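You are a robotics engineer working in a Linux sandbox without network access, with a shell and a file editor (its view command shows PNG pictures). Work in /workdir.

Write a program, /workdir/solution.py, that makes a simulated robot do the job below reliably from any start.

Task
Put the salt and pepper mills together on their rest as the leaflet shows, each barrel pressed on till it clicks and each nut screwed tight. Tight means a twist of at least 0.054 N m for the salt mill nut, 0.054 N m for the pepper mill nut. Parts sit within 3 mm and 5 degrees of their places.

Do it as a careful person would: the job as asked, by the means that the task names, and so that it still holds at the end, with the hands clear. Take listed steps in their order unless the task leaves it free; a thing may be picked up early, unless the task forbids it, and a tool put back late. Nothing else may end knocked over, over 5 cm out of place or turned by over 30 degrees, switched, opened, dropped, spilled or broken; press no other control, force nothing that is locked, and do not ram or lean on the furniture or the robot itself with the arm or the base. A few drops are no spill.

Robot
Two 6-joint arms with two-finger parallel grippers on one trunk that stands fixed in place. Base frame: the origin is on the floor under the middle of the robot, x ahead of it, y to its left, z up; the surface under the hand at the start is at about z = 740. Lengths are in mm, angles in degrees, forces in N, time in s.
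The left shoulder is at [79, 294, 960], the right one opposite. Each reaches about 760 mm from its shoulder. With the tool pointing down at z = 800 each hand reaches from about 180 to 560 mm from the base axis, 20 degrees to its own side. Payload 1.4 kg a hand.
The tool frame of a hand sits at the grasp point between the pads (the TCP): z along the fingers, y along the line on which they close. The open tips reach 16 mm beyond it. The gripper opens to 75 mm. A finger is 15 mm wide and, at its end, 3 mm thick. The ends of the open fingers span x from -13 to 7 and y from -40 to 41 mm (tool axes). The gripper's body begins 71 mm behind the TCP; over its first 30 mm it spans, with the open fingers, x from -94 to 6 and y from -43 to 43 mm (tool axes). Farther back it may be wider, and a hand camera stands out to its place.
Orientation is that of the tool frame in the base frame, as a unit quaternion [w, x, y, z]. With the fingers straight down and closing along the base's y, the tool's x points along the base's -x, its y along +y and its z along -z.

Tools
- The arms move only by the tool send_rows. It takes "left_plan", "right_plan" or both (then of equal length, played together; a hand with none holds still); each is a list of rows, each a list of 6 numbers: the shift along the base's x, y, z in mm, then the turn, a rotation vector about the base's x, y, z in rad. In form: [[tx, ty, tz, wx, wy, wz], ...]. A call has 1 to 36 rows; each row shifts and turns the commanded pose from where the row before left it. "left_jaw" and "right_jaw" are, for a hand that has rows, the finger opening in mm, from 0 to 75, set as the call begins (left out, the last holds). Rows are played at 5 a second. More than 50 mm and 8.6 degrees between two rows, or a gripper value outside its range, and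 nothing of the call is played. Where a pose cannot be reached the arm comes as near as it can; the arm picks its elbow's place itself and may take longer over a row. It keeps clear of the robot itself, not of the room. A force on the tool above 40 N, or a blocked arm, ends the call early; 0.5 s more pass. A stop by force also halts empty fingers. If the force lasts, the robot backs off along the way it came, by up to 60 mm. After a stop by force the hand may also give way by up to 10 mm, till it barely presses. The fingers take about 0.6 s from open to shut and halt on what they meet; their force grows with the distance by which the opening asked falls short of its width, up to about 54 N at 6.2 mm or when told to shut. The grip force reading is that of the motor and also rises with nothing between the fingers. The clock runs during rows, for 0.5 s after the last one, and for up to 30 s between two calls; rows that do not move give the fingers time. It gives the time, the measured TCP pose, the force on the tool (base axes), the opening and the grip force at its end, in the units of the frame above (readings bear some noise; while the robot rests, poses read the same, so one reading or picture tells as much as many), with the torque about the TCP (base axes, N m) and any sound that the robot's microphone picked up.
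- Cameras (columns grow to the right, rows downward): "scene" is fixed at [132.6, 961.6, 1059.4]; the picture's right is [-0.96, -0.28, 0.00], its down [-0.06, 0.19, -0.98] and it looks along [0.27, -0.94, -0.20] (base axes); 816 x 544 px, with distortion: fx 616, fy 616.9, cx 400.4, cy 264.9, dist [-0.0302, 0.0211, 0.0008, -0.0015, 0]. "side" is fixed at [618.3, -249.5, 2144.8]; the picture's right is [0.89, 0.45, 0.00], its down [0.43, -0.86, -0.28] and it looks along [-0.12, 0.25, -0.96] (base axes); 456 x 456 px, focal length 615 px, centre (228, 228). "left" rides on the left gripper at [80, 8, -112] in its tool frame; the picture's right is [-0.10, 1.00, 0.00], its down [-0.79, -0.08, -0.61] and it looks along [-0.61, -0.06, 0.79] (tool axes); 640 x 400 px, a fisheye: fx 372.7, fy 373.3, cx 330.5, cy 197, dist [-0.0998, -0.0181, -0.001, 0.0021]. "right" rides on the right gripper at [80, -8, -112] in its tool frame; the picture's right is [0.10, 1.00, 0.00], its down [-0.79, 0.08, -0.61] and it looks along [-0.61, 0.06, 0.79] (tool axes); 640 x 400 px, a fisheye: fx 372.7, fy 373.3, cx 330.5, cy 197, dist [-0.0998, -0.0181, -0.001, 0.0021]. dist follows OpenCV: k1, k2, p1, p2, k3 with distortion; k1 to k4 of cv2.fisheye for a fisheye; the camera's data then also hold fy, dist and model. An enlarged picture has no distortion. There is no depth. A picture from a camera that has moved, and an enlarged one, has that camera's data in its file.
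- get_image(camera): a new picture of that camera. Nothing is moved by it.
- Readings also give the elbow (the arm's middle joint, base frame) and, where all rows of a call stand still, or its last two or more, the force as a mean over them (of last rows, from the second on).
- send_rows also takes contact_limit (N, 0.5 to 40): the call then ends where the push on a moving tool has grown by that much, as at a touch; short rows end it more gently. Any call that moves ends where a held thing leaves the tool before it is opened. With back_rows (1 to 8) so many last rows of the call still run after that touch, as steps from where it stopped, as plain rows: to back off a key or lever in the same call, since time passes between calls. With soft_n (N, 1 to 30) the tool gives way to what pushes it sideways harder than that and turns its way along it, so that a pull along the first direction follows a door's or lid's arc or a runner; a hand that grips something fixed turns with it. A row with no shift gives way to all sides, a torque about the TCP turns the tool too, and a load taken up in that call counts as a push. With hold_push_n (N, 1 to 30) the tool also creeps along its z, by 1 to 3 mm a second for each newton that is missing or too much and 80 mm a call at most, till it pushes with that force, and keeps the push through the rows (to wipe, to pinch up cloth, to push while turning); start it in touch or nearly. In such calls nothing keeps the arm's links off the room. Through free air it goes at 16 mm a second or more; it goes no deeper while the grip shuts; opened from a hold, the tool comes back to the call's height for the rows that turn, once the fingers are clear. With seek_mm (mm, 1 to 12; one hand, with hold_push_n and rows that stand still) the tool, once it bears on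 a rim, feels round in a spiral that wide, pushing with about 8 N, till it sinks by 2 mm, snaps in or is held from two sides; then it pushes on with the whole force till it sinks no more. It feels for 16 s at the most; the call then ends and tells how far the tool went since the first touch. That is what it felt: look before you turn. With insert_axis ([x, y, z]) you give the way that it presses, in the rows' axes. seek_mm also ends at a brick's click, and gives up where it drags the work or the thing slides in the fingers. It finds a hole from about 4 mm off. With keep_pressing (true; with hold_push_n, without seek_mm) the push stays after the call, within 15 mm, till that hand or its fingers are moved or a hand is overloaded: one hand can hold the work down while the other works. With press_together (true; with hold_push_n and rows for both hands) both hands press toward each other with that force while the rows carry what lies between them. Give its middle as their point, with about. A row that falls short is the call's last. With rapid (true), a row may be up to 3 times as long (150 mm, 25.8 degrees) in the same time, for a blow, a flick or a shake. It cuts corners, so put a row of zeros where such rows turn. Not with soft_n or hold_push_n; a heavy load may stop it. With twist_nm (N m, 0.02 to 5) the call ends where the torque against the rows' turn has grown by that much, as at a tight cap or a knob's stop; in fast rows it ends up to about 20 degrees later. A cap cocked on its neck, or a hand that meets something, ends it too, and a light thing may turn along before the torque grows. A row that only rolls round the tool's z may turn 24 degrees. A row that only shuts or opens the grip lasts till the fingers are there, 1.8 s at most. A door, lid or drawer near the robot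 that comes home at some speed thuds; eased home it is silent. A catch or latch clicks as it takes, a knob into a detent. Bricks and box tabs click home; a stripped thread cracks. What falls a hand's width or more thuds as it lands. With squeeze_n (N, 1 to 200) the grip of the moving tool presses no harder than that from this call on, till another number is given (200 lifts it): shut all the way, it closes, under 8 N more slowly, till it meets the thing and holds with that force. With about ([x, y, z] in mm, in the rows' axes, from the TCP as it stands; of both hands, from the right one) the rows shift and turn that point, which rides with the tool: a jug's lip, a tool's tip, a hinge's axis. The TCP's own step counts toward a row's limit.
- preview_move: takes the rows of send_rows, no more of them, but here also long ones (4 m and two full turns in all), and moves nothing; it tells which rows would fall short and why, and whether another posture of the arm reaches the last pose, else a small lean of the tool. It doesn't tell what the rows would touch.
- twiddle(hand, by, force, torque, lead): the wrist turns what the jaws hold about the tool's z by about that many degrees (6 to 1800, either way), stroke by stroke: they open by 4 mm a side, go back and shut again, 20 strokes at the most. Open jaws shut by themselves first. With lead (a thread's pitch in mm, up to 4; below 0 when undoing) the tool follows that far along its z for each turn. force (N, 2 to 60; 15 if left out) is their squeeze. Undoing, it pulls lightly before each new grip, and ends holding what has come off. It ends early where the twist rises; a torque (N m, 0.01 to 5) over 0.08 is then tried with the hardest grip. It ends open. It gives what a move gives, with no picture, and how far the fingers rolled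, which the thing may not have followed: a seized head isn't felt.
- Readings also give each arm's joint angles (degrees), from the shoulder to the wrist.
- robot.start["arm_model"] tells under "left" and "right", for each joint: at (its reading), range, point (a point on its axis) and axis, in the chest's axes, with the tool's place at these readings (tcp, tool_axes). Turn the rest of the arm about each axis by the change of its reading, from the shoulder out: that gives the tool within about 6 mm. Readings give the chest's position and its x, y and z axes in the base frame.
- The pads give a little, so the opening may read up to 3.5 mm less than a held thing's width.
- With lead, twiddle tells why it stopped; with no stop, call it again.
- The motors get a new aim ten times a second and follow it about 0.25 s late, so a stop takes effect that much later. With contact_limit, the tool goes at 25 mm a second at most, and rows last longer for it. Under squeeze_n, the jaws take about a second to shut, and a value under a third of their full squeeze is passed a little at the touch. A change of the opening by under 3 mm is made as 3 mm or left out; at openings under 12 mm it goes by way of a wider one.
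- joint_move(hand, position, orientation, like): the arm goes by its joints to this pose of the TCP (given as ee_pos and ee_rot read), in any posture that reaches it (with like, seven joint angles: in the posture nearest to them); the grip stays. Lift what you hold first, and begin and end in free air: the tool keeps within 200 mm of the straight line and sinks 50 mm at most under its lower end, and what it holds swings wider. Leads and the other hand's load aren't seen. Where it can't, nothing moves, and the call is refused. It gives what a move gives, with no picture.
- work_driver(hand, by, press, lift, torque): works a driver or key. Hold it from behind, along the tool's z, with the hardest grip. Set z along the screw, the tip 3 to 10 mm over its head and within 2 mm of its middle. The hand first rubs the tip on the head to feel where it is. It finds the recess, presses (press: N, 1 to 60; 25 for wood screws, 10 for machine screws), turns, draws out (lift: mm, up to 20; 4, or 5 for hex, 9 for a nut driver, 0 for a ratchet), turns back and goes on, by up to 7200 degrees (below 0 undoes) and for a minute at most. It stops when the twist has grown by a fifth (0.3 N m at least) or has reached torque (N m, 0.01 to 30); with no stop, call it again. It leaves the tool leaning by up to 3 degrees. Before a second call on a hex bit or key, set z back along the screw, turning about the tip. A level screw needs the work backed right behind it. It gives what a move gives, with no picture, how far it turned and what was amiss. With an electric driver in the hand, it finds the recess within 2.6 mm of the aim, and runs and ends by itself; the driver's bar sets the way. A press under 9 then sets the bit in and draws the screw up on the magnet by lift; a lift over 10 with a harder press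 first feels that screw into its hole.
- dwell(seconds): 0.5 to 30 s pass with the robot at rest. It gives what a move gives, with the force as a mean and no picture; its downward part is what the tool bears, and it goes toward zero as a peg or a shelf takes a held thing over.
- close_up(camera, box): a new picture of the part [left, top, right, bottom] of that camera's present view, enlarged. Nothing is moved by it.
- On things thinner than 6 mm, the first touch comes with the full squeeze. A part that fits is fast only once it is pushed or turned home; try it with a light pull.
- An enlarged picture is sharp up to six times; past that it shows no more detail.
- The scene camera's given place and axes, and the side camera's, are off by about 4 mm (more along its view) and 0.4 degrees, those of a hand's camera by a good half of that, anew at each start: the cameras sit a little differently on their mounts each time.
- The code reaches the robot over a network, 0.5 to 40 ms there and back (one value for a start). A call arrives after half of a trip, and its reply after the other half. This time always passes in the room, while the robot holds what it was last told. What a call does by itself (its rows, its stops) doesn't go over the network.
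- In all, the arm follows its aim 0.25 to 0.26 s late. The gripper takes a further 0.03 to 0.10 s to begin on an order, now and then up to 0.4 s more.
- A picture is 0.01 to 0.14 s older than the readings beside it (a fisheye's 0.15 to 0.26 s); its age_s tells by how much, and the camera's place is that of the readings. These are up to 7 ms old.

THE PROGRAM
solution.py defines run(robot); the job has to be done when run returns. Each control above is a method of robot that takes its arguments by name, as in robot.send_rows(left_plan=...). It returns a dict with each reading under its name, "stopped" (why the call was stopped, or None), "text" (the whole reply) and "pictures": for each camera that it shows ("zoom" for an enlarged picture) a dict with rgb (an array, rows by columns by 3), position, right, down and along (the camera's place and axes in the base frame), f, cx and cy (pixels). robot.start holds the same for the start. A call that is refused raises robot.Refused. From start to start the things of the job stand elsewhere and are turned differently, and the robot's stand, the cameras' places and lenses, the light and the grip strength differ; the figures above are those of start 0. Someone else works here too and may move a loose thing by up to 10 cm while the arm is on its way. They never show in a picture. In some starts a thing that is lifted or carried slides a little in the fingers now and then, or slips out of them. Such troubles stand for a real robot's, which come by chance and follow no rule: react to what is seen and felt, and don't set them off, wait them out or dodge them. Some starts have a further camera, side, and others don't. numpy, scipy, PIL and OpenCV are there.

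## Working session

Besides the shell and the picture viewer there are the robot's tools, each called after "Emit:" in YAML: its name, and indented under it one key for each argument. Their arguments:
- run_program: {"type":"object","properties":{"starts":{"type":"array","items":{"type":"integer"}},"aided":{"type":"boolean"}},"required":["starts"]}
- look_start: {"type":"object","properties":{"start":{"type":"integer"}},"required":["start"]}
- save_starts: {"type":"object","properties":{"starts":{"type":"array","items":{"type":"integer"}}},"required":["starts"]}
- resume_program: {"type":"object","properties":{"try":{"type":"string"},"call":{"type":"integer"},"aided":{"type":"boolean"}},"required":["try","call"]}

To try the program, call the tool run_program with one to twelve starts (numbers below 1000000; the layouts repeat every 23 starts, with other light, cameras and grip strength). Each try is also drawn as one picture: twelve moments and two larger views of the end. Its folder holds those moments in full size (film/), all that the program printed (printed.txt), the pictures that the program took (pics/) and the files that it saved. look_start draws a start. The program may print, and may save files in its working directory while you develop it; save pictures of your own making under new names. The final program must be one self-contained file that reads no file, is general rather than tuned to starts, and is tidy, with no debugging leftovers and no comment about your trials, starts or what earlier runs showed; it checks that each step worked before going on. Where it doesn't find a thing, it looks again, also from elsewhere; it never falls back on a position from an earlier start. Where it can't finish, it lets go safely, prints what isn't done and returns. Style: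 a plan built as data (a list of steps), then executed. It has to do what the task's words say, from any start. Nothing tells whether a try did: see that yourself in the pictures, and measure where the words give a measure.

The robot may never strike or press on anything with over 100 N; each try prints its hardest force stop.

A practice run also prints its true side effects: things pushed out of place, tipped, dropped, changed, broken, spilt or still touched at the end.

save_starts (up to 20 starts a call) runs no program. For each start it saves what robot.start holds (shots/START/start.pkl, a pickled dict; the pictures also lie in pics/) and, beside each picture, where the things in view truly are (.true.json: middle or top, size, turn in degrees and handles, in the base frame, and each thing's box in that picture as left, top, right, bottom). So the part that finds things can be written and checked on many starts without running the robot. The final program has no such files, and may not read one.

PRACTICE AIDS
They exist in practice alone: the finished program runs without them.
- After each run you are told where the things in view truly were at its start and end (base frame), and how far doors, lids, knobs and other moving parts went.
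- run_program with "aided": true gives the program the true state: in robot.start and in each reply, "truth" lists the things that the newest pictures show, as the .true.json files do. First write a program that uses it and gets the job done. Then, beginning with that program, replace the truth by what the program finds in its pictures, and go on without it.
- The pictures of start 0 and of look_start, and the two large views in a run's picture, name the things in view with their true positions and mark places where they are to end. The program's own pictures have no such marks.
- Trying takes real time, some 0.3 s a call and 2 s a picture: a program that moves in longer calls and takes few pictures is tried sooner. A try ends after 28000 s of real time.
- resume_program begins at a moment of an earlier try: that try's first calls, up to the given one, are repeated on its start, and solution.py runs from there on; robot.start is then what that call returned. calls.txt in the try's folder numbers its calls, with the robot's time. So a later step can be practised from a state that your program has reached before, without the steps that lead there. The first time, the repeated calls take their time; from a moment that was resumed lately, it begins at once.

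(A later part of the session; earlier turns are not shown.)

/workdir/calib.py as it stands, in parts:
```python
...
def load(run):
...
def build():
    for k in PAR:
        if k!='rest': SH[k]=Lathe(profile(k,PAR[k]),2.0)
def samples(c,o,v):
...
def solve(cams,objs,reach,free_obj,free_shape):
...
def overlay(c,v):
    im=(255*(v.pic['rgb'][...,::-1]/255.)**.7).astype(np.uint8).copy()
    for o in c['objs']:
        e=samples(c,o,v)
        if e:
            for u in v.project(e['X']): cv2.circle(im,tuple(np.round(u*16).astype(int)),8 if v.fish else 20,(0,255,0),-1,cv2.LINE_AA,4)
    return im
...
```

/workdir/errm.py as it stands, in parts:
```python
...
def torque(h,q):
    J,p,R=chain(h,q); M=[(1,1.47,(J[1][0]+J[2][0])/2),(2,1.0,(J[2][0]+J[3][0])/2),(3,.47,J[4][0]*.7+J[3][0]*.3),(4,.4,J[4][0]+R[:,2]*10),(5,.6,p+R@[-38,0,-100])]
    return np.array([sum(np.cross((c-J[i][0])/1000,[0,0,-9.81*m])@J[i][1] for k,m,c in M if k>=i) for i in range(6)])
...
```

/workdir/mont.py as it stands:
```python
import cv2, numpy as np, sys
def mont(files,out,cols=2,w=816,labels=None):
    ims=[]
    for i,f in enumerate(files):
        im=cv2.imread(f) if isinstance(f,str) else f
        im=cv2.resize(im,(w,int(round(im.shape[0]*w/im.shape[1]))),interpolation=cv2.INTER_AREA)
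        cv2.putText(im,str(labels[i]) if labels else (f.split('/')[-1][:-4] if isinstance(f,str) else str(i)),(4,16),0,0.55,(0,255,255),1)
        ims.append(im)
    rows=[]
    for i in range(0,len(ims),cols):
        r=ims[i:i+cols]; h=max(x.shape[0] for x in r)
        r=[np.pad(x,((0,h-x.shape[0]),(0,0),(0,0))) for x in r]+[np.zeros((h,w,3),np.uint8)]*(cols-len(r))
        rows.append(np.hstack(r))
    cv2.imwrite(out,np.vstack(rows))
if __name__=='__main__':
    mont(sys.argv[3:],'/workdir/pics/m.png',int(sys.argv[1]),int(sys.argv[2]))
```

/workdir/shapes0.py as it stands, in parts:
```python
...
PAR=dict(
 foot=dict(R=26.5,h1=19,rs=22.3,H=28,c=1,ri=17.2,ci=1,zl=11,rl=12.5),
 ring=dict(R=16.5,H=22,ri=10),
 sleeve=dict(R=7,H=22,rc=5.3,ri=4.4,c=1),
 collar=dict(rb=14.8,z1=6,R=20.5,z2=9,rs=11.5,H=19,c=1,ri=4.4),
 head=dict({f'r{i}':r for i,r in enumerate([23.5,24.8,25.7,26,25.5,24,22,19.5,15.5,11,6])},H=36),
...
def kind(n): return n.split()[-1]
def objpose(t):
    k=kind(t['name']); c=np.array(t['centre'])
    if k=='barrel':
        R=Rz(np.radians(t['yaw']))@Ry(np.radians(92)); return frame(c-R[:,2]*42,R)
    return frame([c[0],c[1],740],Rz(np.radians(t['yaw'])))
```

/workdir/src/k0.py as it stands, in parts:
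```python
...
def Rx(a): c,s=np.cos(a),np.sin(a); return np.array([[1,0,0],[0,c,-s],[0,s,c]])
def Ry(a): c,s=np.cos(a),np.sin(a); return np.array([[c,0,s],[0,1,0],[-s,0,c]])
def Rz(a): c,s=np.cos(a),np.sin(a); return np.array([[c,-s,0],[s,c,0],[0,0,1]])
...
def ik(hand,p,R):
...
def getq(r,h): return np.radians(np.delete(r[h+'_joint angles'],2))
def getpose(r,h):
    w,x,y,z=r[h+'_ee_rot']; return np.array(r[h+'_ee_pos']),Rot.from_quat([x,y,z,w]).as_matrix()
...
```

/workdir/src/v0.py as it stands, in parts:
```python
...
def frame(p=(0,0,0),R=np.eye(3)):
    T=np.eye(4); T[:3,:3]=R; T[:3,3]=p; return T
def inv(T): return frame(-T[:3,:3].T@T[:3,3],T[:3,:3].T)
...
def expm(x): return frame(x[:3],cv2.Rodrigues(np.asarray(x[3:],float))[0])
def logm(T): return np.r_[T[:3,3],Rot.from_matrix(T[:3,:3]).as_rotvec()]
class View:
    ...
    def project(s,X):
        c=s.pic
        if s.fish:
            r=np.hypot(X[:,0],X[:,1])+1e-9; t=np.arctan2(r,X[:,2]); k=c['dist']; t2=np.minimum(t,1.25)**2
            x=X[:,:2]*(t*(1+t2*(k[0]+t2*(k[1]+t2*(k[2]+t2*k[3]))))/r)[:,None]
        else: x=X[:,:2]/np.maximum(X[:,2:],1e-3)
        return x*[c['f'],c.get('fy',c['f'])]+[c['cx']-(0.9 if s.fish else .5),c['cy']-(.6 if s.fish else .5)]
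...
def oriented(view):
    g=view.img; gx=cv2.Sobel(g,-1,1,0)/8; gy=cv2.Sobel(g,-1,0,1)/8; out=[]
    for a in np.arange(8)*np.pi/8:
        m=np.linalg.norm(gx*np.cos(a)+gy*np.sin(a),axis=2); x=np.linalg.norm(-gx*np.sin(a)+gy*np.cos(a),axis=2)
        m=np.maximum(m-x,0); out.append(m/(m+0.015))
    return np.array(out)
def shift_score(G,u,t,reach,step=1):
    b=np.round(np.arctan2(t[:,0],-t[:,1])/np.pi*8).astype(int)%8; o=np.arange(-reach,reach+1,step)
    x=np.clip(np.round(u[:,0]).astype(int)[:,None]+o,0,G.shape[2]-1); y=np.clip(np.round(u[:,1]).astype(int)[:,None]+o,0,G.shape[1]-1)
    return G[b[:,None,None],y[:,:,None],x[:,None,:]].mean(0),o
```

```bash
cd /workdir; cat > cal2.py <<'E'
import sys; sys.path.insert(0,'/workdir/src')
import calib
from calib import *
PAR.update(pickle.load(open('par.pkl','rb'))); build()
D=pickle.load(open('runs/010_start18/log.pkl','rb')); tr=D[2]
objs=[dict(name=t['name'],k=kind(t['name']),T=objpose(t),T0=objpose(t)) for t in tr if kind(t['name']) in PAR]
cams=[]
for s in D[1]:
    v=View(s['pic']); c=dict(h=s['h'],q=getq(s['r'],s['h']),qa=s['qa'],tool=frame(*getpose(s['r'],s['h'])),T=v.T.copy(),T0=v.T.copy(),views=[v],objs=objs,run='010_start18')
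    e=samples(c,objs[0],v); G=oriented(v); G=np.array([cv2.GaussianBlur(g,(0,0),2.5) for g in G]); best=(0,)
    for roll in np.radians(np.arange(-5,5.1,1)):
      for dz in (-12,-6,0,6,12):
        Y=e['X']@Rz(roll).T+[0,0,dz]; u=v.project(Y); S,o=shift_score(G,u,v.project(Y+.1*e['Tc']@Rz(roll).T)-u,51,3); i,j=np.unravel_index(S.argmax(),S.shape)
        if S.max()>best[0]: best=(S.max(),roll,o[j],o[i],dz)
    c['T']=c['T']@inv(expm(np.array([0,0,best[4],-best[3]/v.f,best[2]/v.f,0]))@frame(R=Rz(best[1]))); cams.append(c)
print(len(cams))
for reach in (5,4,3,3,2.5,2): solve(cams,objs,reach,False,False)
for reach in (2,2,1.5,1.5,1.2,1.2,1.2): solve(cams,objs,reach,True,True)
for k in PAR: print(k,{n:round(float(x),2) for n,x in PAR[k].items()})
from mont import mont
mont([overlay(c,c['views'][0]) for c in cams[::14]],'pics/m.png',3,560)
for c in cams: del c['views'],c['objs']; c['no']=3
pickle.dump((PAR,objs,cams),open('calib2.pkl','wb'))
for a,b in list(zip(cams[::2],cams[1::2]))[::3]:
    M=inv(a['T0'])@a['tool']; Ea,Eb=[c['T']@M@inv(c['tool']) for c in (a,b)]
    print(a['h'][0],np.degrees(a['q']).round().astype(int),'dTCP',((a['T']@M)-a['tool'])[:3,3].round(1),'diff',(((b['T']@M)-b['tool'])-((a['T']@M)-a['tool']))[:3,3].round(2),np.degrees(logm(Eb@inv(Ea))[3:]),np.sign(a['q']-a['qa']).astype(int),round(np.median(a['res']),2),int(a['n']))
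E
time python3 cal2.py | tail -30
```

```text
1.2 40967.05756522388 0.16711785737811055
1.2 41593.442879767856 0.1638524024108388
foot {'R': 27.05, 'h1': 20.08, 'rs': 22.42, 'H': 27.47, 'c': 0.01, 'ri': 17.08, 'ci': 0.07, 'zl': 12.65, 'rl': 11.56}
ring {'R': 17.01, 'H': 21.92, 'ri': 10.41}
sleeve {'R': 7.57, 'H': 22.37, 'rc': 4.85, 'ri': 4.38, 'c': 1.28}
collar {'rb': 14.66, 'z1': 10.32, 'R': 21.1, 'z2': 10.44, 'rs': 12.03, 'H': 19.49, 'c': 1.05, 'ri': 4.37}
head {'r0': 23.5, 'r1': 24.76, 'r2': 25.51, 'r3': 25.79, 'r4': 25.98, 'r5': 25.49, 'r6': 24.07, 'r7': 21.67, 'r8': 18.7, 'r9': 11.0, 'r10': 6.0, 'H': 36.0}
nut {'rb': 9.03, 'z1': 4.41, 'R': 9.38, 'z2': 4.54, 'z3': 14.35, 'H': 17.92, 'rt': 6.97}
barrel {'r0': 26.92, 'r1': 27.01, 'r2': 27.01, 'r3': 25.82, 'r4': 23.98, 'r5': 22.93, 'r6': 22.2, 'r7': 22.06, 'r8': 22.47, 'r9': 23.42, 'r10': 24.82, 'r11': 25.47, 'r12': 25.0, 'H': 83.86, 'ri': 23.86, 'rt': 15.96, 'zs': 9.99, 'rs': 17.34}
rest {'a': 100.0, 'b': 52.0, 'rc': 12.58, 'H': 20.0, 'x': 50.0, 'y': 9.41, 'R': 28.1, 'dx': -28.0, 'dy': -36.19, 'dr': 8.04}
l [ 35  31  95  37  69 -30] dTCP [-2.5 11.4 -2.7] diff [-1.06 -1.23 -0.11] [ 0.26 -0.06 -0.3 ] [ 1  1  1 -1 -1 -1] 0.23 330
l [ 33  28  99  45  62 -38] dTCP [-3.6 10.1 -1.2] diff [0.75 1.21 0.16] [0.03 0.07 0.18] [-1 -1  1 -1 -1 -1] 0.18 347
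l [ 49  10 126  16 101  27] dTCP [-1.6  9.8 -5.5] diff [ 0.11 -0.19 -0.15] [-0.01 -0.08  0.13] [ 1 -1  1 -1  1  1] 0.13 450
l [40 41 70 68 67 -7] dTCP [-1.9  8.5 -1.1] diff [1.05 0.97 0.41] [0.08 0.07 0.24] [-1 -1  1  1 -1  1] 0.15 391
l [ 28  -4 138  19  73 -39] dTCP [-4.2  9.  -4.2] diff [0.87 1.03 0.41] [0.01 0.09 0.17] [-1 -1  1 -1 -1 -1] 0.16 238
l [ 50  22  92  49 106 -23] dTCP [-1.8 11.2 -4.4] diff [-0.98 -1.36  0.26] [-0.02 -0.01 -0.23] [ 1 -1  1 -1  1  1] 0.15 482
l [ 48  49  53  82 103   8] dTCP [ 0.3  7.9 -1.7] diff [-1.08 -1.27 -0.27] [ 0.06 -0.04 -0.16] [ 1  1 -1  1  1  1] 0.12 456
l [ 39  36  75  63  90 -26] dTCP [-3.   8.6 -1.5] diff [0.53 1.06 0.22] [-0.12  0.02  0.37] [-1 -1  1  1 -1  1] 0.15 484
l [39 48 60 77 85 29] dTCP [ 0.7  6.4 -0.8] diff [ 1.04  0.73 -0.13] [0.01 0.23 0.28] [-1  1 -1  1 -1  1] 0.1 381
l [ 41  29  87  57  72 -15] dTCP [-3.1  9.9 -1.7] diff [1.37 1.03 0.32] [-0.03  0.07  0.16] [-1 -1 -1  1 -1 -1] 0.13 381
r [ 36  36  78  65  78 -47] dTCP [  2.4 -10.3   2.7] diff [-0.65  1.07 -0.03] [-0.05  0.05  0.19] [ 1  1 -1 -1 -1 -1] 0.26 250
r [ 22  25 108  29  62 -47] dTCP [-0.3 -7.7 -1.3] diff [ 0.89 -1.65 -0.2 ] [ 0.   -0.02 -0.26] [-1  1 -1 -1 -1 -1] 0.16 274
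r [ 16  15 110  48  64 -50] dTCP [-0.7 -5.4  0.8] diff [ 0.77 -1.52  0.06] [-0.02  0.07 -0.29] [-1 -1  1  1  1  1] 0.21 311
r [ 46  25 101  42 107 -51] dTCP [  1.7 -10.3  -0.3] diff [-1.18  1.48  0.1 ] [-0.01 -0.08  0.29] [ 1 -1  1 -1  1 -1] 0.25 428
r [ 41  29  95  40 101 -47] dTCP [  1.3 -10.    0.1] diff [-0.35  1.49 -0.55] [ 0.24 -0.01  0.26] [ 1 -1  1 -1  1  1] 0.41 306
r [ 36   5 117  42  90 -32] dTCP [-0.4 -8.9 -0.5] diff [ 0.65 -0.88 -0.23] [ 0.16  0.1  -0.14] [-1 -1  1 -1 -1 -1] 0.2 324
r [ 14  26  94  65  60 -68] dTCP [ 2.1 -5.1  1.7] diff [ 0.41 -1.41  0.43] [ 0.01  0.04 -0.33] [-1  1  1  1 -1 -1] 0.18 278
r [ 46  37  74  77 105  70] dTCP [ 4.  -5.7  3.4] diff [-1.6   1.29 -0.37] [-0.11 -0.12  0.25] [ 1  1 -1  1  1  1] 0.13 407
r [ 26  33  75  80  76 -66] dTCP [ 3.2 -7.8  2.8] diff [-0.78  1.62  0.01] [-0.08  0.05  0.42] [ 1  1 -1  1  1 -1] 0.21 273
r [ 35  31  94  47  81 -40] dTCP [ 0.9 -9.9  1.7] diff [-0.5   0.8  -0.17] [-0.03 -0.07  0.02] [ 1  1 -1  1  1  1] 0.21 231
real	0m51.652s
user	0m50.887s
sys	0m0.578s
```

```bash
cd /workdir; cat > errm2.py <<'E'
import sys; sys.path.insert(0,'/workdir/src')
from errm import *
cams=cams+pickle.load(open('calib2.pkl','rb'))[2]
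d=np.radians
FAM=dict(off=[.03]*6,mount=[1.5,1.5,1.5,.004,.004,.004],tool=[5,5,5,.03,.03,.03],flex=[.01]*6,play=[.003]*6,bpos=[8]*3,brot=[.02]*3,gsign=[.005]*6,gain=[.03]*6,quad=[.03]*6,link=[5]*8,wpos=[.02]*9,twist=[.02]*3)
def fk2(hand,q,l,tw):
    m=1 if hand=='right' else -1
    R=Rz(m*q[0]); P=np.array([60,-300*m,960.])+R@[20+l[0],l[1],0]
    R=R@Rx(tw[0])@Ry(q[1]); P=P+R@[0,0,264+l[2]]
    R=R@Ry(q[2]); P=P+R@[-60,0,245+l[3]]
    R=R@Rx(tw[1])@Rz(tw[2])@Ry(q[3]); P=P+R@[l[4],l[5],74+l[6]]
    R=R@Rx(m*(q[4]-np.pi/2))@Rz(m*q[5])
    return frame(P+R@[44,0,166.5+l[7]],R)
def fit(C,use,verbose=False):
    h=C[0]['h']; M=inv(C[0]['tool'])@C[0]['T0']; use=['off','mount']+use
    Q=[ik(h,c['tool'][:3,3],c['tool'][:3,:3]) for c in C]; Q=[(a+c['q'])/2 if a is not None else c['q'] for a,c in zip(Q,C)]
    tq=[torque(h,q) for q in Q]; dr=[np.clip((c['q']-c['qa'])/.01,-1,1) for c in C]
    L=[np.linalg.cholesky(np.linalg.inv(np.linalg.inv(c['H']*2+1e-6*np.eye(6))+np.diag([.15]*3+[.0006]*3)**2)).T for c in C]
    q0=d([25,35,85,55,90,0]); B=frame([60,-300 if h=='right' else 300,900]); Ti=[inv(c['T']) for c in C]
    def un(x):
        p={k:np.zeros(len(v)) for k,v in FAM.items()}; i=0
        for k in use: n=len(FAM[k]); p[k]=x[i:i+n]*FAM[k]; i+=n
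        return p
    def preds(x):
        p=un(x); A=B@expm(np.r_[p['bpos'],p['brot']])@inv(B); Z=expm(p['tool'])@M@expm(p['mount']); out=[]
        for i in range(len(C)):
            T=A@fk2(h,Q[i]+p['off']+p['flex']*tq[i]+p['play']*dr[i]+p['gsign']*np.tanh(tq[i]/.05)+p['gain']*(Q[i]-q0)+p['quad']*(Q[i]-q0)**2,p['link'],p['twist'])
            T[:3,3]+=p['wpos'].reshape(3,3)@(T[:3,3]-[450,0,850]); out.append(T@Z)
        return out
    def f(x):
        E=np.array([a@b for a,b in zip(Ti,preds(x))]); e=np.c_[E[:,:3,3],Rot.from_matrix(E[:,:3,:3]).as_rotvec()]
        return np.r_[np.einsum('nij,nj->ni',np.array(L),e).ravel(),x]
    r=least_squares(f,np.zeros(sum(len(FAM[k]) for k in use)),loss='soft_l1',max_nfev=15,x_scale='jac'); P=preds(r.x)
    E=np.array([np.r_[((c['T']@inv(M))-P[i]@inv(M))[:3,3],np.degrees(logm(inv(c['T'])@P[i])[3:])] for i,c in enumerate(C)])
    print(C[0]['run'],h,len(C),' '.join(use[2:]),'cost',round(r.cost,1),'mad',np.median(np.abs(E),0)*1.48,flush=True)
    if verbose:
        p=un(r.x); print('    ',' '.join(f"{k}{p[k]*np.where(np.array(FAM[k])<.5,57.3 if k not in('gain','wpos') else 100,1)}" for k in use))
    return r.cost
if __name__=='__main__':
  for run,h in (('010_start18','left'),('010_start18','right')):
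    C=[c for c in cams if c['run']==run and c['h']==h and c['no']>=2 and np.median(c['res'])<.25]
    b=['flex','play']
    for use in [[]]+[[k] for k in ('tool','bpos','brot','gsign','gain','quad','link','wpos','twist')]: fit(C,b+use)
    fit(C,b+['gain','quad'],True);fit(C,b+['bpos','brot'],True);fit(C,b+['gain','link'],True);fit(C,b+['gain','bpos','brot','tool'],True)
E
export OMP_NUM_THREADS=1; time python3 errm2.py
```

```text
010_start18 left 60 flex play cost 946.3 mad [0.67 0.97 1.1  0.32 0.33 0.12]
010_start18 left 60 flex play tool cost 940.2 mad [0.59 0.97 1.03 0.34 0.32 0.12]
010_start18 left 60 flex play bpos cost 617.4 mad [0.64 0.55 0.66 0.2  0.19 0.11]
010_start18 left 60 flex play brot cost 888.3 mad [0.56 0.87 0.77 0.27 0.3  0.2 ]
010_start18 left 60 flex play gsign cost 954.5 mad [0.69 0.8  1.11 0.29 0.36 0.12]
010_start18 left 60 flex play gain cost 922.6 mad [0.64 1.   1.07 0.3  0.32 0.1 ]
010_start18 left 60 flex play quad cost 910.4 mad [0.54 0.86 1.1  0.34 0.33 0.1 ]
010_start18 left 60 flex play link cost 797.1 mad [0.78 0.69 0.98 0.21 0.25 0.08]
010_start18 left 60 flex play wpos cost 753.7 mad [0.6  0.36 0.99 0.16 0.24 0.08]
010_start18 left 60 flex play twist cost 797.6 mad [0.79 1.12 1.15 0.24 0.08 0.16]
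010_start18 left 60 flex play gain quad cost 953.6 mad [0.72 0.74 1.05 0.35 0.28 0.12]
     off[-0.72  0.08  0.39  0.77  0.74  2.2 ] mount[-1.94  1.2  -0.97  0.08  0.89 -1.66] flex[-0.    0.01  0.08  0.8   0.62 -6.39] play[-0.12 -0.03 -0.01 -0.01 -0.03 -0.02] gain[-1.07 -0.2  -0.46  0.2  -0.01  0.  ] quad[ 0.64  0.24 -0.06 -0.6  -0.42  0.14]
010_start18 left 60 flex play bpos brot cost 237.5 mad [0.33 0.21 0.25 0.1  0.06 0.05]
     off[ 0.14  0.15  0.34  1.05 -0.07  3.17] mount[-3.37 -0.2  -0.34  0.13  1.17 -1.83] flex[ 0.    0.03  0.09  0.51  1.06 -0.1 ] play[-0.13 -0.03 -0.02 -0.02 -0.02 -0.03] bpos[8.87 6.33 0.03] brot[ 0.32 -1.02 -0.14]
010_start18 left 60 flex play gain link cost 858.9 mad [0.75 0.7  0.99 0.27 0.26 0.1 ]
     off[-0.42  0.17  0.29  0.56  0.7   2.23] mount[-2.95  1.24 -0.38  0.26  1.1  -1.91] flex[ 0.    0.02  0.07  0.86  0.44 -7.99] play[-0.12 -0.03 -0.02 -0.02 -0.04 -0.03] gain[-0.24 -0.39 -0.42  0.43  0.19 -0.24] link[ 0.1   1.57  0.03 -0.4   0.7   1.57 -0.13 -1.02]
010_start18 left 60 flex play gain bpos brot tool cost 209.7 mad [0.28 0.28 0.27 0.08 0.06 0.05]
     off[ 0.18  0.42  0.32  1.33 -0.13  1.69] mount[-0.77 -0.01 -0.06  0.04  0.23 -0.96] flex[-0.    0.07  0.07  0.5   0.07 -2.61] play[-0.13 -0.02 -0.02 -0.01 -0.02 -0.03] gain[ 0.09 -0.14  0.1  -0.04 -1.14 -0.06] bpos[10.2   6.24 -2.13] brot[-0.23 -1.64 -0.18] tool[ 0.36 -1.55 -0.02 -0.23  0.12 -2.82]
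010_start18 right 54 flex play cost 739.7 mad [0.64 1.8  0.71 0.23 0.21 0.14]
010_start18 right 54 flex play tool cost 736.0 mad [0.54 1.87 0.72 0.22 0.21 0.16]
010_start18 right 54 flex play bpos cost 284.1 mad [0.32 0.6  0.38 0.12 0.11 0.09]
010_start18 right 54 flex play brot cost 721.9 mad [0.53 1.78 0.67 0.21 0.26 0.13]
010_start18 right 54 flex play gsign cost 768.5 mad [0.55 1.82 0.89 0.22 0.16 0.11]
010_start18 right 54 flex play gain cost 637.7 mad [0.61 1.05 0.75 0.23 0.2  0.11]
010_start18 right 54 flex play quad cost 761.4 mad [0.67 1.62 1.05 0.25 0.21 0.13]
010_start18 right 54 flex play link cost 541.8 mad [0.74 1.49 0.67 0.11 0.13 0.08]
010_start18 right 54 flex play wpos cost 562.2 mad [0.88 0.71 0.55 0.19 0.18 0.12]
010_start18 right 54 flex play twist cost 686.4 mad [0.58 1.99 0.7  0.22 0.18 0.13]
010_start18 right 54 flex play gain quad cost 628.1 mad [0.65 0.99 0.64 0.26 0.24 0.14]
     off[-0.82  0.79 -0.95  2.72 -0.08 -0.22] mount[-1.75  2.31 -3.83 -0.02  0.07  0.06] flex[-0.    0.09 -0.2   0.75  0.49 -5.72] play[-0.14 -0.    0.03  0.01 -0.02 -0.  ] gain[-1.57 -1.78  0.38 -0.04  0.05 -0.03] quad[ 0.28  0.97 -0.6   0.23 -0.66  0.1 ]
010_start18 right 54 flex play bpos brot cost 284.6 mad [0.31 0.59 0.36 0.13 0.1  0.09]
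     off[ 0.    0.04  0.31  2.   -0.34  0.47] mount[-0.03  1.28 -3.19  0.01 -0.2   0.21] flex[-0.    0.03  0.05  0.53  1.39  0.4 ] play[-0.13 -0.02  0.01 -0.01 -0.02 -0.01] bpos[11.64 -1.59  0.  ] brot[ 0.19 -0.29  0.  ]
010_start18 right 54 flex play gain link cost 509.7 mad [0.81 1.34 0.52 0.13 0.15 0.09]
     off[-0.41  0.23  0.06  2.23 -0.26  0.09] mount[-1.47 -0.16 -1.67 -0.12 -0.09  0.16] flex[-0.    0.02 -0.    0.66  0.08 -4.86] play[-0.14 -0.    0.02 -0.   -0.02 -0.02] gain[-1.05 -0.83 -1.   -0.7  -0.58 -0.07] link[ 4.62 -1.76  0.97  2.05  0.34 -1.76 -2.8  -0.07]
010_start18 right 54 flex play gain bpos brot tool cost 254.6 mad [0.35 0.53 0.29 0.11 0.07 0.07]
     off[ 0.03  0.03  0.31  2.43 -0.35  0.35] mount[-0.12  0.66 -2.36 -0.04 -0.06  0.07] flex[ 0.   -0.01  0.03  0.42  0.03  0.73] play[-0.14 -0.02  0.   -0.01 -0.01 -0.02] gain[-0.21  0.63 -0.15 -0.43 -0.85  0.07] bpos[12.3  -1.44 -2.56] brot[ 0.09 -0.13  0.03] tool[ 0.07 -0.07 -1.77  0.08 -0.02  0.37]
real	0m39.177s
user	0m39.128s
sys	0m0.028s
```

```bash
cd /workdir && ls && cat src/k0.py
```

```text
cal2.py
calib.pkl
calib.py
calib2.pkl
e1.py
e2.py
e3.py
e4.py
e5.py
errm.py
errm2.py
fitk.py
mont.py
par.pkl
pics
runs
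shapes0.py
shots
solution.py
src
start0
t1.py
import numpy as np, pickle, time, cv2
from scipy.spatial.transform import Rotation as Rot
np.set_printoptions(precision=2,suppress=True,linewidth=200)
def Rx(a): c,s=np.cos(a),np.sin(a); return np.array([[1,0,0],[0,c,-s],[0,s,c]])
def Ry(a): c,s=np.cos(a),np.sin(a); return np.array([[c,0,s],[0,1,0],[-s,0,c]])
def Rz(a): c,s=np.cos(a),np.sin(a); return np.array([[c,-s,0],[s,c,0],[0,0,1]])
LO=np.radians([-148,-88,2,-88,2,-118]); HI=np.radians([173,118,175,88,178,118])
def fk(hand,q):
    m=1 if hand=='right' else -1
    R=Rz(m*q[0]); P=np.array([60,-300*m,960.])+R@[20,0,0]
    R=R@Ry(q[1]); P=P+R@[0,0,264]
    R=R@Ry(q[2]); P=P+R@[-60,0,245]
    R=R@Ry(q[3]); P=P+R@[0,0,74]
    R=R@Rx(m*(q[4]-np.pi/2))@Rz(m*q[5])
    return P+R@[44,0,166.5],R
def ik(hand,p,R):
    m=1 if hand=='right' else -1
    w=np.asarray(p,float)-R@[44,0,166.5]-[60,-300*m,960.]
    a=np.arctan2(w[1],w[0]); L=Rz(-a)@R
    b=np.arcsin(np.clip(-L[1,2],-1,1)); ph=np.arctan2(L[0,2],L[2,2])%(2*np.pi); c=np.arctan2(L[1,0],L[1,1])
    r=np.hypot(w[0],w[1])-20-74*np.sin(ph); z=w[2]-74*np.cos(ph)
    l1,l2=264,np.hypot(60,245); off=np.arctan2(60,245)
    k=(r*r+z*z-l1*l1-l2*l2)/(2*l1*l2)
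    if abs(k)>1: return None
    e=np.arccos(k); q2=np.arctan2(r,z)-np.arctan2(l2*np.sin(e),l1+l2*np.cos(e)); q3=e+off
    q=np.array([m*a,q2,q3,ph-q2-q3,m*b+np.pi/2,m*c])
    return q if np.all(q>=LO) and np.all(q<=HI) else None
def ori(yaw,pitch):
    return Rz(np.radians(yaw))@Ry(np.radians(180-pitch))
def getq(r,h): return np.radians(np.delete(r[h+'_joint angles'],2))
def getpose(r,h):
    w,x,y,z=r[h+'_ee_rot']; return np.array(r[h+'_ee_pos']),Rot.from_quat([x,y,z,w]).as_matrix()
class Arm:
    def __init__(s,robot,h,log):
        s.robot=robot; s.h=h; s.r=robot.start; s.p,s.R=getpose(robot.start,h); s.log=log
    def rows(s,poses,**kw):
        rows=[]
        for p,R in poses:
            rows.append([float(x) for x in np.r_[p-s.p,Rot.from_matrix(R@s.R.T).as_rotvec()]]); s.p,s.R=np.array(p,float),R
        for i in range(0,len(rows),36):
            s.r=s.robot.send_rows(**{s.h+'_plan':rows[i:i+36]},**kw)
        s.log.append(dict(h=s.h,cmd=(s.p,s.R),r={k:v for k,v in s.r.items() if k!='pictures'},pics=list(s.r.get('pictures',{}))))
        return s.r
    def goq(s,q,step=30,hold=1,**kw):
        q0=ik(s.h,s.p,s.R)
        fine=[fk(s.h,q0+(q-q0)*t) for t in np.linspace(0,1,21)]
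        L=max(max(np.linalg.norm(a[0]-b[0])/step,np.degrees(Rot.from_matrix(a[1]@b[1].T).magnitude())/(step/5)) for a,b in zip(fine,fine[1:]))*20
        n=max(1,int(np.ceil(L)))
        return s.rows([fk(s.h,q0+(q-q0)*t) for t in list(np.linspace(0,1,n+1)[1:])+[1]*hold],**kw)
    def go(s,p,R,**kw):
        q=ik(s.h,p,R); assert q is not None,(p,R)
        return s.goq(q,**kw)
    def line(s,p,R=None,step=30,hold=1,**kw):
        R=s.R if R is None else R; p=np.array(p,float)
        rv=Rot.from_matrix(R@s.R.T).as_rotvec(); n=max(1,int(np.ceil(max(np.linalg.norm(p-s.p)/step,np.degrees(np.linalg.norm(rv))/(step/5)))))
        return s.rows([(s.p+(p-s.p)*t,Rot.from_rotvec(rv*t).as_matrix()@s.R) for t in list(np.linspace(0,1,n+1)[1:])+[1]*hold],**kw)
    def show(s,tag=''):
        p,R=getpose(s.r,s.h); qc=ik(s.h,s.p,s.R)
        print(tag,s.r['clock'],'err',p-s.p,'dq',np.degrees(getq(s.r,s.h)-qc) if qc is not None else None,'F',s.r[s.h+'_force'],s.r[s.h+'_moment'],s.r['stopped'] or '')
def project(c,P):
    Rc=np.array([c['right'],c['down'],c['along']]); X=(np.atleast_2d(P)-c['position'])@Rc.T
    x=X[:,:2]/X[:,2:]; m=c.get('model')
    if m=='fisheye':
        r=np.hypot(X[:,0],X[:,1])+1e-9; t=np.arctan2(r,X[:,2]); k=c['dist']
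        x=X[:,:2]*(t*(1+k[0]*t**2+k[1]*t**4+k[2]*t**6+k[3]*t**8)/r)[:,None]
    elif m=='radial':
        k=c['dist']; r2=(x**2).sum(1); g=1+k[0]*r2+k[1]*r2**2+k[4]*r2**3; a,b=x.T
        x=np.c_[a*g+2*k[2]*a*b+k[3]*(r2+2*a*a),b*g+k[2]*(r2+2*b*b)+2*k[3]*a*b]
    return x*[c['f'],c.get('fy',c['f'])]+[c['cx'],c['cy']]
def viewpose(h,target,dist,pitch,dyaw=0,off=(0,0)):
    b=np.array([60,-300 if h=='right' else 300]); yaw=np.degrees(np.arctan2(target[1]-b[1],target[0]-b[0]))+dyaw
    R=ori(yaw,pitch); al=np.array([-0.61,0.06 if h=='right' else -0.06,0.79]); cp=np.array([80,-8 if h=='right' else 8,-112])
    return np.array(target)-R@(cp+al*dist+[off[0],off[1],0]),R
```

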